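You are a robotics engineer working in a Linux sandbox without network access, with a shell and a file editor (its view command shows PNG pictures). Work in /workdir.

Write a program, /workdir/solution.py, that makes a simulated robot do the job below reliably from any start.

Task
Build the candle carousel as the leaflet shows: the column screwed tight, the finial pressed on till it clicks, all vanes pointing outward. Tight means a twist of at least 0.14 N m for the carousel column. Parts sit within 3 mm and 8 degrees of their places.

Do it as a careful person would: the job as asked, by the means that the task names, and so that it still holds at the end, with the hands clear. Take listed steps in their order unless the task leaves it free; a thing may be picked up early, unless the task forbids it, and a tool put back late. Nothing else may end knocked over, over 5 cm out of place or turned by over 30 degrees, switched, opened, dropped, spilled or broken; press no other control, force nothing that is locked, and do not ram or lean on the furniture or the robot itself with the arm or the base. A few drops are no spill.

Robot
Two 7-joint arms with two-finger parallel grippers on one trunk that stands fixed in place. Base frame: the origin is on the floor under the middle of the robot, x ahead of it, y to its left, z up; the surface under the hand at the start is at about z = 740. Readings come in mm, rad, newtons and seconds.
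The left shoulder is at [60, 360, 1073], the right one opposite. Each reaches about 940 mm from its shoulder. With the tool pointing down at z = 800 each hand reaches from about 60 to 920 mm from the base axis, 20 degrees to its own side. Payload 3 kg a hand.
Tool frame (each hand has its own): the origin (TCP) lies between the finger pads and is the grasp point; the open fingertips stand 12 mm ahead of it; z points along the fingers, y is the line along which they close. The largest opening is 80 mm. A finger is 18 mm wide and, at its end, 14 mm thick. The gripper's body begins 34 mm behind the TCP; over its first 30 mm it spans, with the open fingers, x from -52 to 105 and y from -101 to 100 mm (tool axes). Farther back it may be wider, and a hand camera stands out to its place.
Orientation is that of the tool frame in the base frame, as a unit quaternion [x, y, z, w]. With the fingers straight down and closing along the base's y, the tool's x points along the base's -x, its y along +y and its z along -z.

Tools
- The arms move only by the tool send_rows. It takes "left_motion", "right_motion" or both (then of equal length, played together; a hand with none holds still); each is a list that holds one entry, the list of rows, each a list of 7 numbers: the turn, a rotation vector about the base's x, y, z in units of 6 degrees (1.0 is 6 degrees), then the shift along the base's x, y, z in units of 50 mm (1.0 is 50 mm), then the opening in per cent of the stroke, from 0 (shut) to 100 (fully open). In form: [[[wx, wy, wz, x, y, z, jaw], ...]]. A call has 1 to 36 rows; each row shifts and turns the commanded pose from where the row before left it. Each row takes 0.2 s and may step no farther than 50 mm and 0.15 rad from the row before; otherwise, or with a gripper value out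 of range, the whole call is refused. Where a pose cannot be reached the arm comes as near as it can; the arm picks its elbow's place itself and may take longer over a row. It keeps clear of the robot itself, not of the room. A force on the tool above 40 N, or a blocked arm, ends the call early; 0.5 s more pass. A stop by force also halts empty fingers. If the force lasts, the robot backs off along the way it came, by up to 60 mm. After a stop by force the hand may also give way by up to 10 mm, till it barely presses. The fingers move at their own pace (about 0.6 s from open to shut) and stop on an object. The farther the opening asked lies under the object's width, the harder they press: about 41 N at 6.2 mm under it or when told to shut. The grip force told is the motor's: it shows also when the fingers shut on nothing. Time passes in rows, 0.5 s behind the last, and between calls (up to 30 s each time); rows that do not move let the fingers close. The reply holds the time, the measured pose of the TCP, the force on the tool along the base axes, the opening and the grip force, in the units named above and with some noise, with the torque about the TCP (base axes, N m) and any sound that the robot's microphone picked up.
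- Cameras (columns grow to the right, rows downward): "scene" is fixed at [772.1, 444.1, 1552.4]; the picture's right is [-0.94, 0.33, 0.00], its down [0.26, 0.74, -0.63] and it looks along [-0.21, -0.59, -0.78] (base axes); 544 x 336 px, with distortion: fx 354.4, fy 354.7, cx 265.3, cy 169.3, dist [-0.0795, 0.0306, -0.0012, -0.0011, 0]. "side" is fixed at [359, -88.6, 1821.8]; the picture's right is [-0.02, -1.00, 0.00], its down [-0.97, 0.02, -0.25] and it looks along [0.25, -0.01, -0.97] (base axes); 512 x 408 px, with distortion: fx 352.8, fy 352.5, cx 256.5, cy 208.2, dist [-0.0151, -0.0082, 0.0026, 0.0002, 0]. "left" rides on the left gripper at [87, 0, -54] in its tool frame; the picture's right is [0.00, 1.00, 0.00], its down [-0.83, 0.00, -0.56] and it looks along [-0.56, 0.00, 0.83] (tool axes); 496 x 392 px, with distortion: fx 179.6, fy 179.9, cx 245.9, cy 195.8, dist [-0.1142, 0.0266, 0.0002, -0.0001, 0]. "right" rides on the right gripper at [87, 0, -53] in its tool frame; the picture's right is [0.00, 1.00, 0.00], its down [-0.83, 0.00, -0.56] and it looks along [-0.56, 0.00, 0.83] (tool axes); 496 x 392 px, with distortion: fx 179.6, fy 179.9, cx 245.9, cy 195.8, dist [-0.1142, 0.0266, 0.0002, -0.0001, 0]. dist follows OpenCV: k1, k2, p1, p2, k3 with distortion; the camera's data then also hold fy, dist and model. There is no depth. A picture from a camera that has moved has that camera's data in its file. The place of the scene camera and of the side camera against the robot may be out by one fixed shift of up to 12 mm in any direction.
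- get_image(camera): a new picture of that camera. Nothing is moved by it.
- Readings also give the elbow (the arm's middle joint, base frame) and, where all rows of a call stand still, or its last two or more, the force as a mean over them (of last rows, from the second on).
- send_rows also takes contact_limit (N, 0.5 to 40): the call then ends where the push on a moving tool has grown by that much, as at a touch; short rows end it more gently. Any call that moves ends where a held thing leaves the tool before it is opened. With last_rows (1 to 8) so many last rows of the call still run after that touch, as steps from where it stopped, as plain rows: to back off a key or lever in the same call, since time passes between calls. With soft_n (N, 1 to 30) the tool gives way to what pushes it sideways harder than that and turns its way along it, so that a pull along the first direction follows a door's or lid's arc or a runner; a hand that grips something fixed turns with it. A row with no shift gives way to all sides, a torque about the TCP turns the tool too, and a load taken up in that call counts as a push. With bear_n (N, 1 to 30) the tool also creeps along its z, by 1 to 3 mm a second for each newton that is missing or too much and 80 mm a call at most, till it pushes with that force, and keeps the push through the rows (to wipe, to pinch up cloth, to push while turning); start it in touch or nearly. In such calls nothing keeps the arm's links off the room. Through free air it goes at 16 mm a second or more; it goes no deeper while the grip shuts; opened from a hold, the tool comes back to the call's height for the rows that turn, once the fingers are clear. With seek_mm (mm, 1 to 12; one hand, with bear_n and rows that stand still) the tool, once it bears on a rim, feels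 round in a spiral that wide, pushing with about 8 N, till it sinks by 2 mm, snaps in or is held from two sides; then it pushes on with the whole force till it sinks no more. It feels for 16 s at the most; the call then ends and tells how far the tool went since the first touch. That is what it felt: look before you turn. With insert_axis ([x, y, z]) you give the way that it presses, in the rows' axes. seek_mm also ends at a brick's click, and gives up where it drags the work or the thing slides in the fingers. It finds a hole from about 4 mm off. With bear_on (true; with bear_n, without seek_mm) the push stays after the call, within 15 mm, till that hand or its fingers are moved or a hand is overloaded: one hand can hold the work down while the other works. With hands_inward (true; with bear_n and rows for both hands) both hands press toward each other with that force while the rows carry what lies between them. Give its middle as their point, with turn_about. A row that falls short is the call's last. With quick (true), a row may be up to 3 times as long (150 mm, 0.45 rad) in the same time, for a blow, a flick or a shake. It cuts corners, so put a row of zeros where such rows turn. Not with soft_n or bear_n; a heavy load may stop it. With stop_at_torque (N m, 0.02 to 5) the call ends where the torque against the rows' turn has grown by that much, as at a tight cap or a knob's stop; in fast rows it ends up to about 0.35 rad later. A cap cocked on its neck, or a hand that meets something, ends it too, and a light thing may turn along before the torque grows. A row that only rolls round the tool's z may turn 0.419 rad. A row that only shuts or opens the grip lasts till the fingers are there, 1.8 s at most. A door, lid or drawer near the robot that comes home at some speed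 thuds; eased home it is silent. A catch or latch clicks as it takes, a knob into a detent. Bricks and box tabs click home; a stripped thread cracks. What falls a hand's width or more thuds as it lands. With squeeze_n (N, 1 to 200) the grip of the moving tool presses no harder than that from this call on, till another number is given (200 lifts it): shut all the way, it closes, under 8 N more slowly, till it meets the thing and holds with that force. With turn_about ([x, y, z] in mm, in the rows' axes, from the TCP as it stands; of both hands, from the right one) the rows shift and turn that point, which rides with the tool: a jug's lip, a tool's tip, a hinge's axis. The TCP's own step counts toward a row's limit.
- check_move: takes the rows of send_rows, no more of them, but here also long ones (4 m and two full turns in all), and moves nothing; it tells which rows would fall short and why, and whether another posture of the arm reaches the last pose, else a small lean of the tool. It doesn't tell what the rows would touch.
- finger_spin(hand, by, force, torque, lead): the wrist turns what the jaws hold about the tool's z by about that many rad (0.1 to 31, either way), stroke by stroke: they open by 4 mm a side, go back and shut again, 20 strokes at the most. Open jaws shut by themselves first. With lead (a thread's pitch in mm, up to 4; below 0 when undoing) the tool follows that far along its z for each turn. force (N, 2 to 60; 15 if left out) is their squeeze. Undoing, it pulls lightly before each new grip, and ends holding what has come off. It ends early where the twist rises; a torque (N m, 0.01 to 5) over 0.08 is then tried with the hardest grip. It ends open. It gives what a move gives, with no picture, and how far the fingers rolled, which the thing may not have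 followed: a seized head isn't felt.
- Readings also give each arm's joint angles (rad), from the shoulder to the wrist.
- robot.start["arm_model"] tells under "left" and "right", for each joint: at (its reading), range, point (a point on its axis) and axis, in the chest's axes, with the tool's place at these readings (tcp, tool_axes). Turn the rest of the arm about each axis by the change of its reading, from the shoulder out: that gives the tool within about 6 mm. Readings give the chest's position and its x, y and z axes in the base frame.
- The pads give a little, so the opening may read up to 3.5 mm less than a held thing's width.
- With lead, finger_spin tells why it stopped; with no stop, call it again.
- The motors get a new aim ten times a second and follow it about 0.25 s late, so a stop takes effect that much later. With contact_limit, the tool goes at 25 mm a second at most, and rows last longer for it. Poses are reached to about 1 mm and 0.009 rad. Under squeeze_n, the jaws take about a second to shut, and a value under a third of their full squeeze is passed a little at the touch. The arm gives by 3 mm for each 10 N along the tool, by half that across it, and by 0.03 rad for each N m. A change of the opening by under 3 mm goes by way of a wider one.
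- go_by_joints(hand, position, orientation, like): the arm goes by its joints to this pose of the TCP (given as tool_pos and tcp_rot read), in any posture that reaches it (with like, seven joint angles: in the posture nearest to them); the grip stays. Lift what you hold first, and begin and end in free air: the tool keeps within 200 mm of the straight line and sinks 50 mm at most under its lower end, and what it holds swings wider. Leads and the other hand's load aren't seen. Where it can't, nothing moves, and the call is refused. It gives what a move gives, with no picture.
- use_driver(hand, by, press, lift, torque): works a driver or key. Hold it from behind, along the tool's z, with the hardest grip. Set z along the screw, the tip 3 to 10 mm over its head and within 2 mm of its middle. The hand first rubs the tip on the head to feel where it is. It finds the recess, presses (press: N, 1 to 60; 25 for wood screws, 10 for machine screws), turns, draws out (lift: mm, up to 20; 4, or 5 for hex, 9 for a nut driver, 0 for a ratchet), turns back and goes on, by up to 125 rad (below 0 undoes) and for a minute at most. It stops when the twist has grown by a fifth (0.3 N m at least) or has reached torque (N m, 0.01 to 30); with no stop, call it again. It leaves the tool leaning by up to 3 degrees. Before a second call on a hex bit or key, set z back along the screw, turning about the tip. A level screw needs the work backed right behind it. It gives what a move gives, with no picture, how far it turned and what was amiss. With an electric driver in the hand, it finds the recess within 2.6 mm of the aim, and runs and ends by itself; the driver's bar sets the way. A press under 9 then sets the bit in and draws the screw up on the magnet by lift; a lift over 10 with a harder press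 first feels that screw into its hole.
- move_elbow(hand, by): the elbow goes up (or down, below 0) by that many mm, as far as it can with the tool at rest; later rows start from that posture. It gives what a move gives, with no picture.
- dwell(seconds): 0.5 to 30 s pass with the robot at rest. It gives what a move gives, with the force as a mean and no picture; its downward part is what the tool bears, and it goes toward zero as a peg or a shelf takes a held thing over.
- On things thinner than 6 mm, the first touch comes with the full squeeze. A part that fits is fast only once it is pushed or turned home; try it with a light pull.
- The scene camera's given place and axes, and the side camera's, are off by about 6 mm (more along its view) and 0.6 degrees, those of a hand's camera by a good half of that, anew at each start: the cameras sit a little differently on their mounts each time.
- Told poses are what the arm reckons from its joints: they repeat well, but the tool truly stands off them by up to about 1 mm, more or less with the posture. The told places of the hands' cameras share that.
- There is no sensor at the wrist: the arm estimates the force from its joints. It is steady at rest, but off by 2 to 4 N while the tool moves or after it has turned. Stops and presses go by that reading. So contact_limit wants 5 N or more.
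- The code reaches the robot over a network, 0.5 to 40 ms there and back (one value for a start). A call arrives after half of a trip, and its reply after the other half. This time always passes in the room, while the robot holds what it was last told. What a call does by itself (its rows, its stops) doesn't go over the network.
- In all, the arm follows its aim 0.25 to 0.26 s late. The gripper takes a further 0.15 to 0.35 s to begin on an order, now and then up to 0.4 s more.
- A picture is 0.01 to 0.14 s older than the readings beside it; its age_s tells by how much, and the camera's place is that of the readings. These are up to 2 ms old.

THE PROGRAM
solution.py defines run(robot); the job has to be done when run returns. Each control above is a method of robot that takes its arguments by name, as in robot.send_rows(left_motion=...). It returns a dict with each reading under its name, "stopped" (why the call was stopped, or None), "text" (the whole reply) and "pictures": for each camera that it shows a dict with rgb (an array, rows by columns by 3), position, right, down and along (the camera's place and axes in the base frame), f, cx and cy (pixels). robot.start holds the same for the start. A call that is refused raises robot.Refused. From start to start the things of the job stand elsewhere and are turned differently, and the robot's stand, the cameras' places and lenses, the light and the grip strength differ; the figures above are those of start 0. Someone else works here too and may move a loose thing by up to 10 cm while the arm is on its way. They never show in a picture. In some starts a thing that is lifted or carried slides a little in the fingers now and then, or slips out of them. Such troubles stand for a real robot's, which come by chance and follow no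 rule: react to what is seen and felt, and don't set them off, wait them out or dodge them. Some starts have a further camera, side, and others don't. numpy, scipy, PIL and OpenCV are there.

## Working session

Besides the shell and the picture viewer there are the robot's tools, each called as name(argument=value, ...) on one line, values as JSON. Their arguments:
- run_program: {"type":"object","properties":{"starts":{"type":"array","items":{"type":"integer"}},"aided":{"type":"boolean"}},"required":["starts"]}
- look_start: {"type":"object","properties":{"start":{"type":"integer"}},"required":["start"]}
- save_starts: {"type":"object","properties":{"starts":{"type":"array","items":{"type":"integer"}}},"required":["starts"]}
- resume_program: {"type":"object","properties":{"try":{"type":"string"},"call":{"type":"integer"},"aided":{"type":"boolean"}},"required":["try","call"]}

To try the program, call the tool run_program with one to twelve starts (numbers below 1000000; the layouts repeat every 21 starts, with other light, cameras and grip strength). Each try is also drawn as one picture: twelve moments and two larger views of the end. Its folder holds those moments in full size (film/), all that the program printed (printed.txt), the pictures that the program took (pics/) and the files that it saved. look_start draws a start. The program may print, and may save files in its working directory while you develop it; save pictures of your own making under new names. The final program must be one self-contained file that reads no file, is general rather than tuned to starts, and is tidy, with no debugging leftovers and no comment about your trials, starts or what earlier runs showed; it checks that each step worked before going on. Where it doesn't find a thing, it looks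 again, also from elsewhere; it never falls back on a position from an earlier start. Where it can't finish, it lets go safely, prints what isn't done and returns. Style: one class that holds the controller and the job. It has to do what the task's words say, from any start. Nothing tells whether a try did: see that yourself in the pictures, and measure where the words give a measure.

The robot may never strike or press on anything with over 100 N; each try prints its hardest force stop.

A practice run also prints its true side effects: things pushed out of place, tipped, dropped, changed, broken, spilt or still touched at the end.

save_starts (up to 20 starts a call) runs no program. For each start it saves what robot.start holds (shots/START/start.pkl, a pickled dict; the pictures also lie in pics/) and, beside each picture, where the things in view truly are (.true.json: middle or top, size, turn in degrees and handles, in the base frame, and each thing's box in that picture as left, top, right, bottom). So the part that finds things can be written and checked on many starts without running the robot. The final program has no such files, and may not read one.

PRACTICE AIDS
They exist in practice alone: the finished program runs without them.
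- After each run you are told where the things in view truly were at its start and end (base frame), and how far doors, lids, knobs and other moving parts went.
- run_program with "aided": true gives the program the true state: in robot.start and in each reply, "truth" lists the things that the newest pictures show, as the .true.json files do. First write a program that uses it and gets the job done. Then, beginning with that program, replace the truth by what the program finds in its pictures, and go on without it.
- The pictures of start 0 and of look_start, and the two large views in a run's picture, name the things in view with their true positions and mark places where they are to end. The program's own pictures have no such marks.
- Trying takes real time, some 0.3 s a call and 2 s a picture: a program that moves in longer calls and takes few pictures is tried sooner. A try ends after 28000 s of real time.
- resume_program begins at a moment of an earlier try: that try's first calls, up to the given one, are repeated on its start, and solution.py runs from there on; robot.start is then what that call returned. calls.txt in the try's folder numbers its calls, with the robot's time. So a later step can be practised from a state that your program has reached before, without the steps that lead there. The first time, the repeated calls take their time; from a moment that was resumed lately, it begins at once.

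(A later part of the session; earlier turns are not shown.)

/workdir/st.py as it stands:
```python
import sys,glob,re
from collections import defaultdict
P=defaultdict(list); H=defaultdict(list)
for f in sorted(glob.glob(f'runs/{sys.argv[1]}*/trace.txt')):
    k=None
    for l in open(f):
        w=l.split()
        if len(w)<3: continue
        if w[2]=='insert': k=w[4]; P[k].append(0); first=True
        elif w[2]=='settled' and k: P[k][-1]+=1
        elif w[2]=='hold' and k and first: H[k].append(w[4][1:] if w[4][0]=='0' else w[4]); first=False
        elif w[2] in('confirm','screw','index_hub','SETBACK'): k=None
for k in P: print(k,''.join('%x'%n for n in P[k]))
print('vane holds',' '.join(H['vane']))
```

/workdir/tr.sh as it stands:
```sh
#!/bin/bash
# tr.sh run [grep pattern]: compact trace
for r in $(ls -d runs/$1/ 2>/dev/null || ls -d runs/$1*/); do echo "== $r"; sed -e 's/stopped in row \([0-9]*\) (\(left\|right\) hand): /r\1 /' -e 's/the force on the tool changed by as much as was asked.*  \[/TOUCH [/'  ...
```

run_program(starts=[1,4,5,8,12,13,15,3,9,10,14,16], aided=true)

```text
start 1: the program ran to its end; ended at 1111 s after 870 calls; force stops 0; side effects: none; picture: runs/022_start1/film.png
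truly, at the start (base frame, mm): carousel base middle [637.0, -150.0, 758.0], turned -90.0 degrees; tealight holder middle [598.0, 0.0, 746.0], turned -124.0 degrees; tall tealight middle [552.0, 130.0, 749.0], turned 86.0 degrees; tealight holder middle [472.0, 63.0, 746.0], turned 93.0 degrees; tall tealight middle [759.0, 16.0, 749.0], turned -71.0 degrees; tealight holder middle [687.0, 88.0, 746.0], turned -15.0 degrees; tall tealight middle [758.0, 158.0, 749.0], turned -46.0 degrees; vane hub middle [398.0, -229.0, 762.0], turned -73.0 degrees; blue vane middle [774.0, -543.0, 751.0], turned 40.0 degrees; blue vane middle [771.0, -257.0, 751.0], turned 178.0 degrees; blue vane middle [774.0, -192.0, 751.0], turned 39.0 degrees; blue vane middle [664.0, -546.0, 751.0], turned 113.0 degrees; blue vane middle [536.0, -304.0, 751.0], turned 150.0 degrees; blue vane middle [610.0, -430.0, 751.0], turned 106.0 degrees; carousel column middle [485.0, -523.0, 811.0], turned -116.0 degrees; red finial middle [597.0, -581.0, 758.0], turned -80.0 degrees
truly, at the end (base frame, mm): carousel base middle [636.0, -152.0, 758.0], turned -91.0 degrees; tealight holder middle [694.0, -152.0, 766.0], turned -128.0 degrees; tall tealight middle [608.0, -101.0, 772.0], turned 94.0 degrees; tealight holder middle [607.0, -202.0, 766.0], turned 94.0 degrees; tall tealight middle [694.0, -152.0, 772.0], turned -67.0 degrees; tealight holder middle [608.0, -101.0, 766.0], turned -21.0 degrees; tall tealight middle [607.0, -202.0, 772.0], turned -50.0 degrees; vane hub middle [636.0, -152.0, 903.0], turned -30.0 degrees; blue vane middle [582.0, -120.0, 901.0], turned 150.0 degrees; blue vane middle [691.0, -121.0, 902.0], turned 30.0 degrees; blue vane middle [636.0, -215.0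, 902.0], turned -90.0 degrees; blue vane middle [636.0, -89.0, 902.0], turned 90.0 degrees; blue vane middle [582.0, -184.0, 901.0], turned -150.0 degrees; blue vane middle [691.0, -184.0, 902.0], turned -30.0 degrees; carousel column middle [636.0, -152.0, 835.0], turned -110.0 degrees; red finial middle [636.0, -152.0, 936.0], turned -14.0 degrees
The carousel is built.

start 4: the program ran to its end; ended at 2185 s after 1492 calls; force stops 0; side effects: carousel hub on the floor; carousel vane on the floor; carousel vane on the floor; carousel vane on the floor; carousel vane on the floor; carousel vane on the floor; picture: runs/022_start4/film.png
truly, at the start (base frame, mm): carousel base middle [687.0, -200.0, 758.0], turned -90.0 degrees; tealight holder middle [528.0, -136.0, 746.0], turned 155.0 degrees; tall tealight middle [818.0, -116.0, 749.0], turned -19.0 degrees; tealight holder middle [494.0, -228.0, 746.0], turned 31.0 degrees; tall tealight middle [716.0, -32.0, 749.0], turned 9.0 degrees; tealight holder middle [597.0, 35.0, 746.0], turned -138.0 degrees; tall tealight middle [737.0, 98.0, 749.0], turned -97.0 degrees; vane hub middle [627.0, -365.0, 762.0], turned -89.0 degrees; blue vane middle [804.0, -635.0, 751.0], turned -102.0 degrees; blue vane middle [828.0, -336.0, 751.0], turned -32.0 degrees; blue vane middle [928.0, -472.0, 751.0], turned -22.0 degrees; blue vane middle [429.0, -525.0, 751.0], turned 146.0 degrees; blue vane middle [536.0, -666.0, 751.0], turned -179.0 degrees; blue vane middle [814.0, -499.0, 765.0], turned -88.0 degrees; carousel column middle [533.0, -347.0, 811.0], turned -30.0 degrees; red finial middle [472.0, -366.0, 758.0], turned -54.0 degrees
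truly, at the end (base frame, mm): carousel base middle [687.0, -202.0, 758.0], turned -90.0 degrees; tealight holder middle [745.0, -201.0, 766.0], turned 150.0 degrees; tall tealight middle [746.0, -201.0, 772.0], turned -27.0 degrees; tealight holder middle [658.0, -151.0, 766.0], turned 32.0 degrees; tall tealight middle [658.0, -151.0, 772.0], turned 7.0 degrees; tealight holder middle [657.0, -252.0, 766.0], turned -131.0 degrees; tall tealight middle [657.0, -251.0, 772.0], turned -55.0 degrees; vane hub middle [402.0, -6.0, 22.0], turned -114.0 degrees; blue vane middle [235.0, 76.0, 11.0], turned -70.0 degrees; blue vane middle [462.0, 140.0, 11.0], turned 84.0 degrees; blue vane middle [401.0, 91.0, 751.0], turned -40.0 degrees; blue vane middle [506.0, -160.0, 17.0], turned -27.0 degrees; blue vane middle [454.0, -39.0, 11.0], turned 65.0 degrees; blue vane middle [388.0, 66.0, 18.0], turned 66.0 degrees; carousel column middle [687.0, -202.0, 835.0], turned -30.0 degrees; red finial middle [402.0, -6.0, 55.0], turned -77.0 degrees
Not done: vane.

start 5: the program ran to its end; ended at 1236 s after 962 calls; force stops 0; side effects: none; picture: runs/022_start5/film.png
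truly, at the start (base frame, mm): carousel base middle [640.0, -269.0, 758.0], turned -91.0 degrees; tealight holder middle [783.0, -128.0, 746.0], turned 114.0 degrees; tall tealight middle [766.0, 22.0, 749.0], turned -90.0 degrees; tealight holder middle [629.0, -63.0, 746.0], turned -68.0 degrees; tall tealight middle [442.0, -227.0, 749.0], turned -108.0 degrees; tealight holder middle [710.0, -96.0, 746.0], turned 172.0 degrees; tall tealight middle [607.0, 55.0, 749.0], turned 47.0 degrees; vane hub middle [520.0, -88.0, 762.0], turned 153.0 degrees; blue vane middle [524.0, -495.0, 751.0], turned 57.0 degrees; blue vane middle [873.0, -587.0, 751.0], turned -134.0 degrees; blue vane middle [776.0, -335.0, 751.0], turned 57.0 degrees; blue vane middle [644.0, -504.0, 766.0], turned -38.0 degrees; blue vane middle [569.0, -609.0, 751.0], turned -170.0 degrees; blue vane middle [662.0, -643.0, 751.0], turned 136.0 degrees; carousel column middle [543.0, -677.0, 811.0], turned -109.0 degrees; red finial middle [531.0, -391.0, 758.0], turned -9.0 degrees
truly, at the end (base frame, mm): carousel base middle [639.0, -269.0, 758.0], turned -92.0 degrees; tealight holder middle [612.0, -218.0, 766.0], turned 119.0 degrees; tall tealight middle [612.0, -218.0, 772.0], turned -97.0 degrees; tealight holder middle [608.0, -317.0, 766.0], turned -74.0 degrees; tall tealight middle [697.0, -271.0, 772.0], turned -105.0 degrees; tealight holder middle [698.0, -271.0, 766.0], turned 164.0 degrees; tall tealight middle [608.0, -317.0, 772.0], turned 40.0 degrees; vane hub middle [639.0, -269.0, 903.0], turned -152.0 degrees; blue vane middle [637.0, -332.0, 902.0], turned -92.0 degrees; blue vane middle [585.0, -236.0, 902.0], turned 148.0 degrees; blue vane middle [693.0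, -302.0, 902.0], turned -32.0 degrees; blue vane middle [584.0, -299.0, 902.0], turned -152.0 degrees; blue vane middle [694.0, -239.0, 902.0], turned 28.0 degrees; blue vane middle [641.0, -206.0, 902.0], turned 88.0 degrees; carousel column middle [639.0, -269.0, 835.0], turned 101.0 degrees; red finial middle [639.0, -269.0, 936.0], turned 64.0 degrees
The carousel is built.

start 8: the program ran to its end; ended at 1331 s after 931 calls; force stops 0; side effects: none; picture: runs/022_start8/film.png
truly, at the start (base frame, mm): carousel base middle [774.0, -52.0, 758.0], turned 176.0 degrees; tealight holder middle [530.0, 15.0, 746.0], turned 20.0 degrees; tall tealight middle [636.0, 45.0, 749.0], turned -180.0 degrees; tealight holder middle [830.0, 92.0, 746.0], turned -179.0 degrees; tall tealight middle [529.0, 191.0, 749.0], turned -67.0 degrees; tealight holder middle [506.0, -130.0, 746.0], turned -111.0 degrees; tall tealight middle [688.0, 192.0, 749.0], turned 147.0 degrees; vane hub middle [619.0, -285.0, 762.0], turned -87.0 degrees; blue vane middle [623.0, -399.0, 751.0], turned -138.0 degrees; blue vane middle [653.0, -166.0, 751.0], turned -95.0 degrees; blue vane middle [697.0, -585.0, 751.0], turned 66.0 degrees; blue vane middle [925.0, -497.0, 751.0], turned -52.0 degrees; blue vane middle [813.0, -475.0, 757.0], turned 46.0 degrees; blue vane middle [628.0, -565.0, 751.0], turned -92.0 degrees; carousel column middle [430.0, -222.0, 811.0], turned -171.0 degrees; red finial middle [499.0, -364.0, 758.0], turned -176.0 degrees
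truly, at the end (base frame, mm): carousel base middle [774.0, -51.0, 758.0], turned 176.0 degrees; tealight holder middle [726.0, -19.0, 766.0], turned 19.0 degrees; tall tealight middle [827.0, -26.0, 772.0], turned -139.0 degrees; tealight holder middle [827.0, -26.0, 766.0], turned 178.0 degrees; tall tealight middle [770.0, -108.0, 772.0], turned -75.0 degrees; tealight holder middle [770.0, -108.0, 766.0], turned -106.0 degrees; tall tealight middle [727.0, -19.0, 772.0], turned 145.0 degrees; vane hub middle [774.0, -51.0, 903.0], turned -3.0 degrees; blue vane middle [711.0, -48.0, 902.0], turned 177.0 degrees; blue vane middle [740.0, -104.0, 902.0], turned -123.0 degrees; blue vane middle [837.0, -54.0, 902.0], turned -3.0 degrees; blue vane middle [809.0, 2.0, 902.0], turned 57.0 degrees; blue vane middle [746.0, 5.0, 902.0], turned 117.0 degrees; blue vane middle [803.0, -107.0, 902.0], turned -63.0 degrees; carousel column middle [774.0, -51.0, 835.0], turned -163.0 degrees; red finial middle [774.0, -51.0, 936.0], turned -123.0 degrees
The carousel is built.

start 12: the program ran to its end; ended at 1667 s after 1193 calls; force stops 0; side effects: none; picture: runs/022_start12/film.png
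truly, at the start (base frame, mm): carousel base middle [652.0, -123.0, 758.0], turned -92.0 degrees; tealight holder middle [600.0, 20.0, 746.0], turned -150.0 degrees; tall tealight middle [744.0, 26.0, 749.0], turned 25.0 degrees; tealight holder middle [480.0, -110.0, 746.0], turned -16.0 degrees; tall tealight middle [816.0, -11.0, 749.0], turned 23.0 degrees; tealight holder middle [864.0, 92.0, 746.0], turned -129.0 degrees; tall tealight middle [740.0, 205.0, 749.0], turned 145.0 degrees; vane hub middle [623.0, -298.0, 762.0], turned -170.0 degrees; blue vane middle [391.0, -297.0, 751.0], turned -155.0 degrees; blue vane middle [772.0, -341.0, 765.0], turned -90.0 degrees; blue vane middle [815.0, -135.0, 751.0], turned -130.0 degrees; blue vane middle [661.0, -540.0, 751.0], turned -49.0 degrees; blue vane middle [505.0, -344.0, 751.0], turned 136.0 degrees; blue vane middle [920.0, -494.0, 751.0], turned -126.0 degrees; carousel column middle [570.0, -464.0, 811.0], turned 147.0 degrees; red finial middle [563.0, -530.0, 758.0], turned 82.0 degrees
truly, at the end (base frame, mm): carousel base middle [652.0, -123.0, 758.0], turned -92.0 degrees; tealight holder middle [710.0, -125.0, 766.0], turned -159.0 degrees; tall tealight middle [710.0, -124.0, 772.0], turned 30.0 degrees; tealight holder middle [624.0, -72.0, 766.0], turned -16.0 degrees; tall tealight middle [624.0, -71.0, 772.0], turned -23.0 degrees; tealight holder middle [621.0, -172.0, 766.0], turned -64.0 degrees; tall tealight middle [620.0, -172.0, 772.0], turned 144.0 degrees; vane hub middle [317.0, 50.0, 762.0], turned 122.0 degrees; blue vane middle [254.0, 48.0, 761.0], turned -178.0 degrees; blue vane middle [346.0, 106.0, 761.0], turned 62.0 degrees; blue vane middle [287.0, -6.0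, 761.0], turned -118.0 degrees; blue vane middle [350.0, -4.0, 761.0], turned -58.0 degrees; blue vane middle [283.0, 103.0, 761.0], turned 122.0 degrees; blue vane middle [372.0, -43.0, 751.0], turned -152.0 degrees; carousel column middle [652.0, -123.0, 835.0], turned 142.0 degrees; red finial middle [317.0, 50.0, 795.0], turned -9.0 degrees
Not done: vane.

start 13: the program ran to its end; ended at 1155 s after 887 calls; force stops 0; side effects: none; picture: runs/022_start13/film.png
truly, at the start (base frame, mm): carousel base middle [575.0, -144.0, 758.0], turned -85.0 degrees; tealight holder middle [605.0, 27.0, 746.0], turned -23.0 degrees; tall tealight middle [739.0, -31.0, 749.0], turned 118.0 degrees; tealight holder middle [440.0, -252.0, 746.0], turned -89.0 degrees; tall tealight middle [817.0, 176.0, 749.0], turned 84.0 degrees; tealight holder middle [396.0, -87.0, 746.0], turned 69.0 degrees; tall tealight middle [535.0, 40.0, 749.0], turned -18.0 degrees; vane hub middle [421.0, -345.0, 762.0], turned -180.0 degrees; blue vane middle [682.0, -554.0, 751.0], turned 29.0 degrees; blue vane middle [672.0, -341.0, 765.0], turned -90.0 degrees; blue vane middle [761.0, -301.0, 751.0], turned 92.0 degrees; blue vane middle [580.0, -558.0, 751.0], turned 68.0 degrees; blue vane middle [820.0, -474.0, 751.0], turned -29.0 degrees; blue vane middle [604.0, -269.0, 751.0], turned -1.0 degrees; carousel column middle [503.0, -509.0, 811.0], turned -72.0 degrees; red finial middle [513.0, -354.0, 758.0], turned -52.0 degrees
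truly, at the end (base frame, mm): carousel base middle [574.0, -144.0, 758.0], turned -85.0 degrees; tealight holder middle [541.0, -96.0, 766.0], turned -14.0 degrees; tall tealight middle [541.0, -97.0, 772.0], turned 115.0 degrees; tealight holder middle [632.0, -138.0, 766.0], turned -89.0 degrees; tall tealight middle [548.0, -196.0, 772.0], turned 80.0 degrees; tealight holder middle [549.0, -196.0, 766.0], turned 101.0 degrees; tall tealight middle [632.0, -138.0, 772.0], turned -23.0 degrees; vane hub middle [574.0, -144.0, 903.0], turned -145.0 degrees; blue vane middle [568.0, -82.0, 902.0], turned 95.0 degrees; blue vane middle [522.0, -181.0, 902.0], turned -145.0 degrees; blue vane middle [580.0, -207.0, 902.0], turned -85.0 degrees; blue vane middle [626.0, -108.0, 902.0], turned 35.0 degrees; blue vane middle [517.0, -118.0, 902.0], turned 155.0 degrees; blue vane middle [631.0, -171.0, 901.0], turned -25.0 degrees; carousel column middle [574.0, -144.0, 835.0], turned -76.0 degrees; red finial middle [574.0, -144.0, 936.0], turned -1.0 degrees
Not done: vane.

start 15: the program ran to its end; ended at 1439 s after 1179 calls; force stops 0; side effects: none; picture: runs/022_start15/film.png
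truly, at the start (base frame, mm): carousel base middle [607.0, -179.0, 758.0], turned -74.0 degrees; tealight holder middle [612.0, 166.0, 746.0], turned 167.0 degrees; tall tealight middle [476.0, 127.0, 749.0], turned -117.0 degrees; tealight holder middle [591.0, 15.0, 746.0], turned 67.0 degrees; tall tealight middle [667.0, -10.0, 749.0], turned -19.0 degrees; tealight holder middle [365.0, -89.0, 746.0], turned 122.0 degrees; tall tealight middle [724.0, 81.0, 749.0], turned -4.0 degrees; vane hub middle [335.0, -462.0, 762.0], turned -152.0 degrees; blue vane middle [667.0, -634.0, 751.0], turned -11.0 degrees; blue vane middle [398.0, -301.0, 751.0], turned 144.0 degrees; blue vane middle [531.0, -408.0, 751.0], turned 111.0 degrees; blue vane middle [600.0, -529.0, 751.0], turned 99.0 degrees; blue vane middle [541.0, -631.0, 751.0], turned 99.0 degrees; blue vane middle [753.0, -525.0, 767.0], turned 161.0 degrees; carousel column middle [471.0, -516.0, 811.0], turned -71.0 degrees; red finial middle [812.0, -466.0, 758.0], turned 156.0 degrees
truly, at the end (base frame, mm): carousel base middle [607.0, -180.0, 758.0], turned -75.0 degrees; tealight holder middle [592.0, -237.0, 766.0], turned 168.0 degrees; tall tealight middle [565.0, -140.0, 772.0], turned -35.0 degrees; tealight holder middle [663.0, -165.0, 766.0], turned 66.0 degrees; tall tealight middle [663.0, -166.0, 772.0], turned -15.0 degrees; tealight holder middle [566.0, -139.0, 766.0], turned 132.0 degrees; tall tealight middle [592.0, -237.0, 772.0], turned -21.0 degrees; vane hub middle [607.0, -180.0, 903.0], turned -75.0 degrees; blue vane middle [667.0, -196.0, 902.0], turned -15.0 degrees; blue vane middle [562.0, -224.0, 902.0], turned -135.0 degrees; blue vane middle [623.0, -241.0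, 902.0], turned -75.0 degrees; blue vane middle [590.0, -119.0, 902.0], turned 105.0 degrees; blue vane middle [651.0, -135.0, 902.0], turned 45.0 degrees; blue vane middle [546.0, -164.0, 902.0], turned 165.0 degrees; carousel column middle [607.0, -180.0, 835.0], turned -73.0 degrees; red finial middle [607.0, -180.0, 936.0], turned -140.0 degrees
The carousel is built.

start 3: the program ran to its end; ended at 1775 s after 1415 calls; force stops 0; side effects: none; picture: runs/022_start3/film.png
truly, at the start (base frame, mm): carousel base middle [587.0, -150.0, 758.0], turned -90.0 degrees; tealight holder middle [405.0, 118.0, 746.0], turned 131.0 degrees; tall tealight middle [393.0, -193.0, 749.0], turned 59.0 degrees; tealight holder middle [597.0, 212.0, 746.0], turned -84.0 degrees; tall tealight middle [627.0, 105.0, 749.0], turned 101.0 degrees; tealight holder middle [698.0, 26.0, 746.0], turned 141.0 degrees; tall tealight middle [737.0, -103.0, 749.0], turned -139.0 degrees; vane hub middle [428.0, -282.0, 762.0], turned -89.0 degrees; blue vane middle [646.0, -327.0, 765.0], turned -91.0 degrees; blue vane middle [696.0, -328.0, 765.0], turned -91.0 degrees; blue vane middle [600.0, 38.0, 751.0], turned 16.0 degrees; blue vane middle [594.0, -527.0, 751.0], turned 35.0 degrees; blue vane middle [837.0, -419.0, 751.0], turned 90.0 degrees; blue vane middle [430.0, -487.0, 751.0], turned 1.0 degrees; carousel column middle [387.0, -370.0, 811.0], turned -129.0 degrees; red finial middle [494.0, -383.0, 758.0], turned -100.0 degrees
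truly, at the end (base frame, mm): carousel base middle [589.0, -150.0, 758.0], turned -92.0 degrees; tealight holder middle [647.0, -152.0, 766.0], turned 22.0 degrees; tall tealight middle [646.0, -152.0, 772.0], turned 69.0 degrees; tealight holder middle [563.0, -99.0, 766.0], turned -79.0 degrees; tall tealight middle [563.0, -99.0, 772.0], turned 95.0 degrees; tealight holder middle [558.0, -199.0, 766.0], turned -106.0 degrees; tall tealight middle [558.0, -199.0, 772.0], turned -173.0 degrees; vane hub middle [590.0, -150.0, 903.0], turned 27.0 degrees; blue vane middle [741.0, -312.0, 751.0], turned 166.0 degrees; blue vane middle [467.0, 127.0, 751.0], turned -42.0 degrees; blue vane middle [587.0, -213.0, 902.0], turned -93.0 degrees; blue vane middle [592.0, -87.0, 901.0], turned 87.0 degrees; blue vane middle [643.0, -184.0, 900.0], turned -33.0 degrees; blue vane middle [646.0, -121.0, 900.0], turned 27.0 degrees; carousel column middle [589.0, -150.0, 835.0], turned -139.0 degrees; red finial middle [591.0, -149.0, 936.0], turned 11.0 degrees
Not done: vane, vane.

start 9: the program ran to its end; ended at 567 s after 348 calls; force stops 0; side effects: none; picture: runs/022_start9/film.png
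truly, at the start (base frame, mm): carousel base middle [587.0, -150.0, 758.0], turned -90.0 degrees; tealight holder middle [516.0, 151.0, 746.0], turned 170.0 degrees; tall tealight middle [725.0, 16.0, 749.0], turned -137.0 degrees; tealight holder middle [396.0, -148.0, 746.0], turned -141.0 degrees; tall tealight middle [551.0, -12.0, 749.0], turned 133.0 degrees; tealight holder middle [479.0, -13.0, 746.0], turned 161.0 degrees; tall tealight middle [634.0, -4.0, 749.0], turned 5.0 degrees; vane hub middle [392.0, -380.0, 762.0], turned -130.0 degrees; blue vane middle [394.0, -242.0, 751.0], turned -176.0 degrees; blue vane middle [604.0, -286.0, 751.0], turned 169.0 degrees; blue vane middle [530.0, -407.0, 751.0], turned -50.0 degrees; blue vane middle [539.0, -532.0, 751.0], turned -171.0 degrees; blue vane middle [628.0, -551.0, 751.0], turned 132.0 degrees; blue vane middle [832.0, -458.0, 751.0], turned -12.0 degrees; carousel column middle [440.0, -521.0, 811.0], turned -28.0 degrees; red finial middle [716.0, -177.0, 758.0], turned 107.0 degrees
truly, at the end (base frame, mm): carousel base middle [587.0, -150.0, 758.0], turned -90.0 degrees; tealight holder middle [557.0, -199.0, 766.0], turned 162.0 degrees; tall tealight middle [558.0, -199.0, 772.0], turned -139.0 degrees; tealight holder middle [558.0, -99.0, 766.0], turned -144.0 degrees; tall tealight middle [645.0, -150.0, 772.0], turned 136.0 degrees; tealight holder middle [645.0, -149.0, 766.0], turned 156.0 degrees; tall tealight middle [558.0, -99.0, 772.0], turned 2.0 degrees; vane hub middle [392.0, -380.0, 762.0], turned -130.0 degrees; blue vane middle [380.0, 60.0, 751.0], turned 180.0 degrees; blue vane middle [380.0, 170.0, 751.0], turned -120.0 degrees; blue vane middle [530.0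, -407.0, 751.0], turned -50.0 degrees; blue vane middle [539.0, -532.0, 751.0], turned -171.0 degrees; blue vane middle [628.0, -551.0, 751.0], turned 132.0 degrees; blue vane middle [832.0, -458.0, 751.0], turned -12.0 degrees; carousel column middle [440.0, -521.0, 811.0], turned -28.0 degrees; red finial middle [716.0, -177.0, 758.0], turned 107.0 degrees
Not done: holder, tealight, column, hub, finial, vane, vane, vane, vane, vane, vane, tightening.

start 10: the program ran to its end; ended at 1073 s after 842 calls; force stops 0; side effects: none; picture: runs/022_start10/film.png
truly, at the start (base frame, mm): carousel base middle [590.0, -205.0, 758.0], turned -86.0 degrees; tealight holder middle [462.0, -69.0, 746.0], turned 6.0 degrees; tall tealight middle [383.0, 118.0, 749.0], turned 102.0 degrees; tealight holder middle [558.0, 27.0, 746.0], turned -40.0 degrees; tall tealight middle [507.0, 175.0, 749.0], turned 32.0 degrees; tealight holder middle [659.0, -6.0, 746.0], turned 32.0 degrees; tall tealight middle [730.0, -100.0, 749.0], turned 20.0 degrees; vane hub middle [395.0, -199.0, 762.0], turned -106.0 degrees; blue vane middle [656.0, -626.0, 751.0], turned -125.0 degrees; blue vane middle [833.0, -525.0, 751.0], turned -1.0 degrees; blue vane middle [383.0, -445.0, 751.0], turned 147.0 degrees; blue vane middle [591.0, -389.0, 751.0], turned 77.0 degrees; blue vane middle [410.0, -548.0, 751.0], turned 63.0 degrees; blue vane middle [712.0, -218.0, 751.0], turned 96.0 degrees; carousel column middle [453.0, -328.0, 811.0], turned 91.0 degrees; red finial middle [491.0, -416.0, 758.0], turned -175.0 degrees
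truly, at the end (base frame, mm): carousel base middle [592.0, -205.0, 758.0], turned -97.0 degrees; tealight holder middle [651.0, -211.0, 766.0], turned -7.0 degrees; tall tealight middle [569.0, -151.0, 772.0], turned 82.0 degrees; tealight holder middle [558.0, -253.0, 766.0], turned -48.0 degrees; tall tealight middle [557.0, -253.0, 772.0], turned 13.0 degrees; tealight holder middle [569.0, -152.0, 766.0], turned 25.0 degrees; tall tealight middle [651.0, -211.0, 772.0], turned 6.0 degrees; vane hub middle [592.0, -205.0, 903.0], turned -36.0 degrees; blue vane middle [644.0, -242.0, 902.0], turned -36.0 degrees; blue vane middle [650.0, -179.0, 902.0], turned 24.0 degrees; blue vane middle [586.0, -268.0, 902.0], turned -96.0 degrees; blue vane middle [541.0, -168.0, 902.0], turned 144.0 degrees; blue vane middle [599.0, -143.0, 902.0], turned 84.0 degrees; blue vane middle [535.0, -232.0, 902.0], turned -156.0 degrees; carousel column middle [592.0, -205.0, 835.0], turned 74.0 degrees; red finial middle [592.0, -205.0, 936.0], turned -117.0 degrees
The carousel is built.

start 14: the program ran to its end; ended at 1755 s after 1268 calls; force stops 0; side effects: none; picture: runs/022_start14/film.png
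truly, at the start (base frame, mm): carousel base middle [509.0, -170.0, 758.0], turned -8.0 degrees; tealight holder middle [795.0, 123.0, 746.0], turned -146.0 degrees; tall tealight middle [633.0, -18.0, 749.0], turned 99.0 degrees; tealight holder middle [445.0, 39.0, 746.0], turned -27.0 degrees; tall tealight middle [521.0, 14.0, 749.0], turned 66.0 degrees; tealight holder middle [585.0, 93.0, 746.0], turned 30.0 degrees; tall tealight middle [712.0, -114.0, 749.0], turned -88.0 degrees; vane hub middle [534.0, -392.0, 762.0], turned -87.0 degrees; blue vane middle [321.0, -464.0, 751.0], turned -171.0 degrees; blue vane middle [758.0, -217.0, 751.0], turned -95.0 degrees; blue vane middle [683.0, -236.0, 751.0], turned -107.0 degrees; blue vane middle [424.0, -571.0, 751.0], turned -32.0 degrees; blue vane middle [631.0, -635.0, 751.0], turned -140.0 degrees; blue vane middle [554.0, -502.0, 751.0], turned 73.0 degrees; carousel column middle [413.0, -373.0, 811.0], turned 17.0 degrees; red finial middle [729.0, -621.0, 758.0], turned 103.0 degrees
truly, at the end (base frame, mm): carousel base middle [509.0, -170.0, 758.0], turned -9.0 degrees; tealight holder middle [456.0, -191.0, 766.0], turned -151.0 degrees; tall tealight middle [518.0, -112.0, 772.0], turned 90.0 degrees; tealight holder middle [554.0, -205.0, 766.0], turned -32.0 degrees; tall tealight middle [554.0, -205.0, 772.0], turned 75.0 degrees; tealight holder middle [518.0, -112.0, 766.0], turned 33.0 degrees; tall tealight middle [456.0, -191.0, 772.0], turned -95.0 degrees; vane hub middle [333.0, 189.0, 762.0], turned 91.0 degrees; blue vane middle [388.0, 159.0, 761.0], turned -29.0 degrees; blue vane middle [447.0, 114.0, 750.0], turned 75.0 degrees; blue vane middle [440.0, 98.0, 749.0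], turned 170.0 degrees; blue vane middle [278.0, 220.0, 761.0], turned 151.0 degrees; blue vane middle [279.0, 157.0, 761.0], turned -149.0 degrees; blue vane middle [332.0, 252.0, 761.0], turned 91.0 degrees; carousel column middle [509.0, -170.0, 835.0], turned 26.0 degrees; red finial middle [333.0, 189.0, 795.0], turned -103.0 degrees
Not done: vane.

start 16: the program ran to its end; ended at 2099 s after 1453 calls; force stops 0; side effects: none; picture: runs/022_start16/film.png
truly, at the start (base frame, mm): carousel base middle [648.0, -134.0, 758.0], turned -88.0 degrees; tealight holder middle [693.0, 151.0, 746.0], turned 4.0 degrees; tall tealight middle [582.0, 93.0, 749.0], turned 50.0 degrees; tealight holder middle [569.0, 202.0, 746.0], turned 25.0 degrees; tall tealight middle [552.0, 23.0, 749.0], turned 47.0 degrees; tealight holder middle [702.0, 9.0, 746.0], turned 95.0 degrees; tall tealight middle [785.0, -16.0, 749.0], turned -146.0 degrees; vane hub middle [461.0, -342.0, 762.0], turned -92.0 degrees; blue vane middle [855.0, -429.0, 751.0], turned -110.0 degrees; blue vane middle [670.0, -263.0, 751.0], turned -8.0 degrees; blue vane middle [450.0, -128.0, 751.0], turned -171.0 degrees; blue vane middle [369.0, -442.0, 751.0], turned 165.0 degrees; blue vane middle [854.0, -533.0, 751.0], turned -74.0 degrees; blue vane middle [554.0, -545.0, 751.0], turned -151.0 degrees; carousel column middle [568.0, -319.0, 811.0], turned -37.0 degrees; red finial middle [691.0, -603.0, 758.0], turned 72.0 degrees
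truly, at the end (base frame, mm): carousel base middle [649.0, -134.0, 758.0], turned -87.0 degrees; tealight holder middle [617.0, -84.0, 766.0], turned 8.0 degrees; tall tealight middle [622.0, -184.0, 772.0], turned 48.0 degrees; tealight holder middle [622.0, -184.0, 766.0], turned 25.0 degrees; tall tealight middle [617.0, -85.0, 772.0], turned 53.0 degrees; tealight holder middle [707.0, -130.0, 766.0], turned 89.0 degrees; tall tealight middle [706.0, -130.0, 772.0], turned -135.0 degrees; vane hub middle [361.0, 90.0, 762.0], turned -164.0 degrees; blue vane middle [300.0, 73.0, 761.0], turned -164.0 degrees; blue vane middle [409.0, 63.0, 751.0], turned 69.0 degrees; blue vane middle [376.0, 151.0, 761.0], turned 76.0 degrees; blue vane middle [451.0, 88.0, 749.0], turned 43.0 degrees; blue vane middle [435.0, 144.0, 751.0], turned 67.0 degrees; blue vane middle [406.0, 46.0, 761.0], turned -44.0 degrees; carousel column middle [649.0, -134.0, 835.0], turned -31.0 degrees; red finial middle [361.0, 90.0, 795.0], turned 45.0 degrees
Not done: vane.
```

```bash
cd /workdir && ./tr.sh 022 'SETBACK|REFUSED' 150; python3 st.py 022
```

```text
== runs/022_start1/
 856 1074 SETBACK the vane doesn't sit in its place
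== runs/022_start10/
== runs/022_start12/
 156 210 SETBACK the tealight doesn't sit in its place
 187 260 SETBACK the holder isn't where it was
 208 295 SETBACK the holder isn't where it was
 808 1039 SETBACK a vane had to be laid elsewhere first
 881 1136 SETBACK the vane doesn't sit in its place
 915 1198 SETBACK the fingers don't get round the vane
 944 1233 SETBACK the hub isn't where it was
 982 1307 SETBACK the fingers don't get round the vane
1010 1348 SETBACK the hub isn't where it was
1081 1475 SETBACK the hub isn't where it was
1151 1596 SETBACK the hub isn't where it was
1188 1659 SETBACK the fingers don't get round the vane
== runs/022_start13/
 122 172 SETBACK the base isn't where it was
 394 474 SETBACK the column doesn't sit in its place
 801 1018 SETBACK a vane had to be laid elsewhere first
 877 1122 SETBACK the vane doesn't sit in its place
 886 1150 SETBACK no hand gets at the vane
 886 1150 SETBACK no hand gets at the vane
 886 1150 SETBACK no hand gets at the vane
 886 1150 SETBACK no hand gets at the vane
 886 1150 SETBACK no hand gets at the vane
 886 1150 SETBACK no hand gets at the vane
 886 1150 SETBACK no hand gets at the vane
 886 1150 SETBACK no hand gets at the vane
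== runs/022_start14/
 194 261 SETBACK the tealight isn't where it was
 848 1086 SETBACK the vane doesn't sit in its place
 879 1130 SETBACK the fingers don't get round the vane
 908 1160 SETBACK the fingers don't get round the vane
 958 1229 SETBACK the hub isn't where it was
1032 1358 SETBACK the hub isn't where it was
1069 1436 SETBACK the fingers don't get round the vane
1101 1483 SETBACK the fingers don't get round the vane
1160 1580 SETBACK the hub isn't where it was
1201 1654 SETBACK the fingers don't get round the vane
1227 1697 SETBACK the vane can't be brought to its place
1263 1747 SETBACK the fingers don't get round the vane
== runs/022_start15/
 137 179 SETBACK the tealight isn't where it was
 159 210 SETBACK the tealight slipped out
 263 339 SETBACK the right hand was stopped: r1 the held thing left the tool; the commanded pose is now the measured one
 351 410 SETBACK the right hand was stopped: r1 the held thing left the tool; the commanded pose is now the measured one
 402 452 SETBACK the right hand was stopped: r1 the held thing left the tool; the commanded pose is now the measured one
 494 530 SETBACK the right hand was stopped: r1 the held thing left the tool; the commanded pose is now the measured one
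 612 678 SETBACK the vane slipped out
 856 1013 SETBACK the vane slipped out
1008 1195 SETBACK a vane had to be laid elsewhere first
1099 1326 SETBACK a vane had to be laid elsewhere first
== runs/022_start16/
 432 527 SETBACK the finial isn't where it was
 907 1146 SETBACK the vane doesn't sit in its place
 942 1216 SETBACK the hub isn't where it was
 989 1292 SETBACK the hub isn't where it was
1064 1425 SETBACK the hub isn't where it was
1132 1542 SETBACK the hub isn't where it was
1208 1669 SETBACK the hub isn't where it was
1248 1748 SETBACK the hub isn't where it was
1320 1867 SETBACK the hub isn't where it was
1374 1963 SETBACK the vane isn't where it was
1408 2015 SETBACK the hub isn't where it was
1449 2092 SETBACK the fingers don't get round the vane
== runs/022_start3/
  44 105 SETBACK the vane slipped out
  77 163 SETBACK the fingers don't get round the vane
 110 215 SETBACK the fingers don't get round the vane
 243 326 SETBACK the holder doesn't go into its place
 384 464 SETBACK the holder doesn't go into its place
 470 561 SETBACK the holder slipped out
 660 762 SETBACK the tealight doesn't go into its place
1042 1201 SETBACK the vane slipped out
1216 1444 SETBACK the vane slipped out
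1367 1656 SETBACK the vane lies the other way round
1388 1699 SETBACK the vane slipped out
1412 1769 SETBACK a vane had to be laid elsewhere first
== runs/022_start4/
 754 980 SETBACK a vane had to be laid elsewhere first
 827 1077 SETBACK the vane doesn't sit in its place
 862 1145 SETBACK the vane isn't where it was
 927 1239 SETBACK the hub isn't where it was
 995 1352 SETBACK the hub isn't where it was
1065 1464 SETBACK the hub isn't where it was
1134 1581 SETBACK the hub isn't where it was
1203 1696 SETBACK the hub isn't where it was
1274 1823 SETBACK the hub isn't where it was
1346 1946 SETBACK the hub isn't where it was
1415 2059 SETBACK the hub isn't where it was
1484 2168 SETBACK the hub isn't where it was
== runs/022_start5/
 384 458 SETBACK the hub isn't where it was
 710 868 SETBACK the vane slipped out
 862 1078 SETBACK the vane slipped out
 888 1143 SETBACK a vane had to be laid elsewhere first
== runs/022_start8/
 480 621 SETBACK the vane doesn't sit in its place
 552 729 SETBACK the vane doesn't sit in its place
 630 847 SETBACK the vane doesn't sit in its place
 701 958 SETBACK the vane doesn't sit in its place
 728 1014 SETBACK a vane had to be laid elsewhere first
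 794 1107 SETBACK the vane doesn't sit in its place
 821 1162 SETBACK a vane had to be laid elsewhere first
 852 1210 SETBACK the vane slipped out
== runs/022_start9/
 187 253 SETBACK the tealight doesn't sit in its place
 224 304 SETBACK the tealight doesn't sit in its place
 237 332 SETBACK no hand gets at a holder
 249 358 SETBACK no hand gets at a holder
 256 377 SETBACK no hand gets at a holder
 266 404 SETBACK no hand gets at a holder
 273 419 SETBACK no hand gets at a holder
 308 471 SETBACK the fingers don't get round the holder
 320 496 SETBACK no hand gets at a holder
 331 526 SETBACK no hand gets at a holder
 337 539 SETBACK no hand gets at a holder
 347 561 SETBACK no hand gets at a holder
holder 1111111211101111111311ff2101111111111111
tealight 1111111111111111011111f611111111111111
column 11111111111
hub 12111141111
finial 11111111111
vane 11111111111111111100001111111111110000111911111114000000001111111111000000000513111111111
vane holds .59 .67 .63 .64 .68 .67 .55 .47 .65 .56 .61 .54 .48 .54 .56 .60 .61 .61 .17 .64 .65 .60 .60 .60 .62 .59 .59 .63 .65 .70 .71 .70 .70 .71 .73 .67 .75 .56 .64 .63 .71 .65 .61 .55 .54 .53 .51 .50 .49 .19 .64 .53 .58 .55 .64 .57 .43 .68 .54 .60 .49 .63 .62 .66 .67 .63 .63 .71 .71 .63 .72 .78 .65 .67 .66 .70 .52 .60 .58 .55 .59 .55 .67 .70 .69 .69 .77 .73
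```

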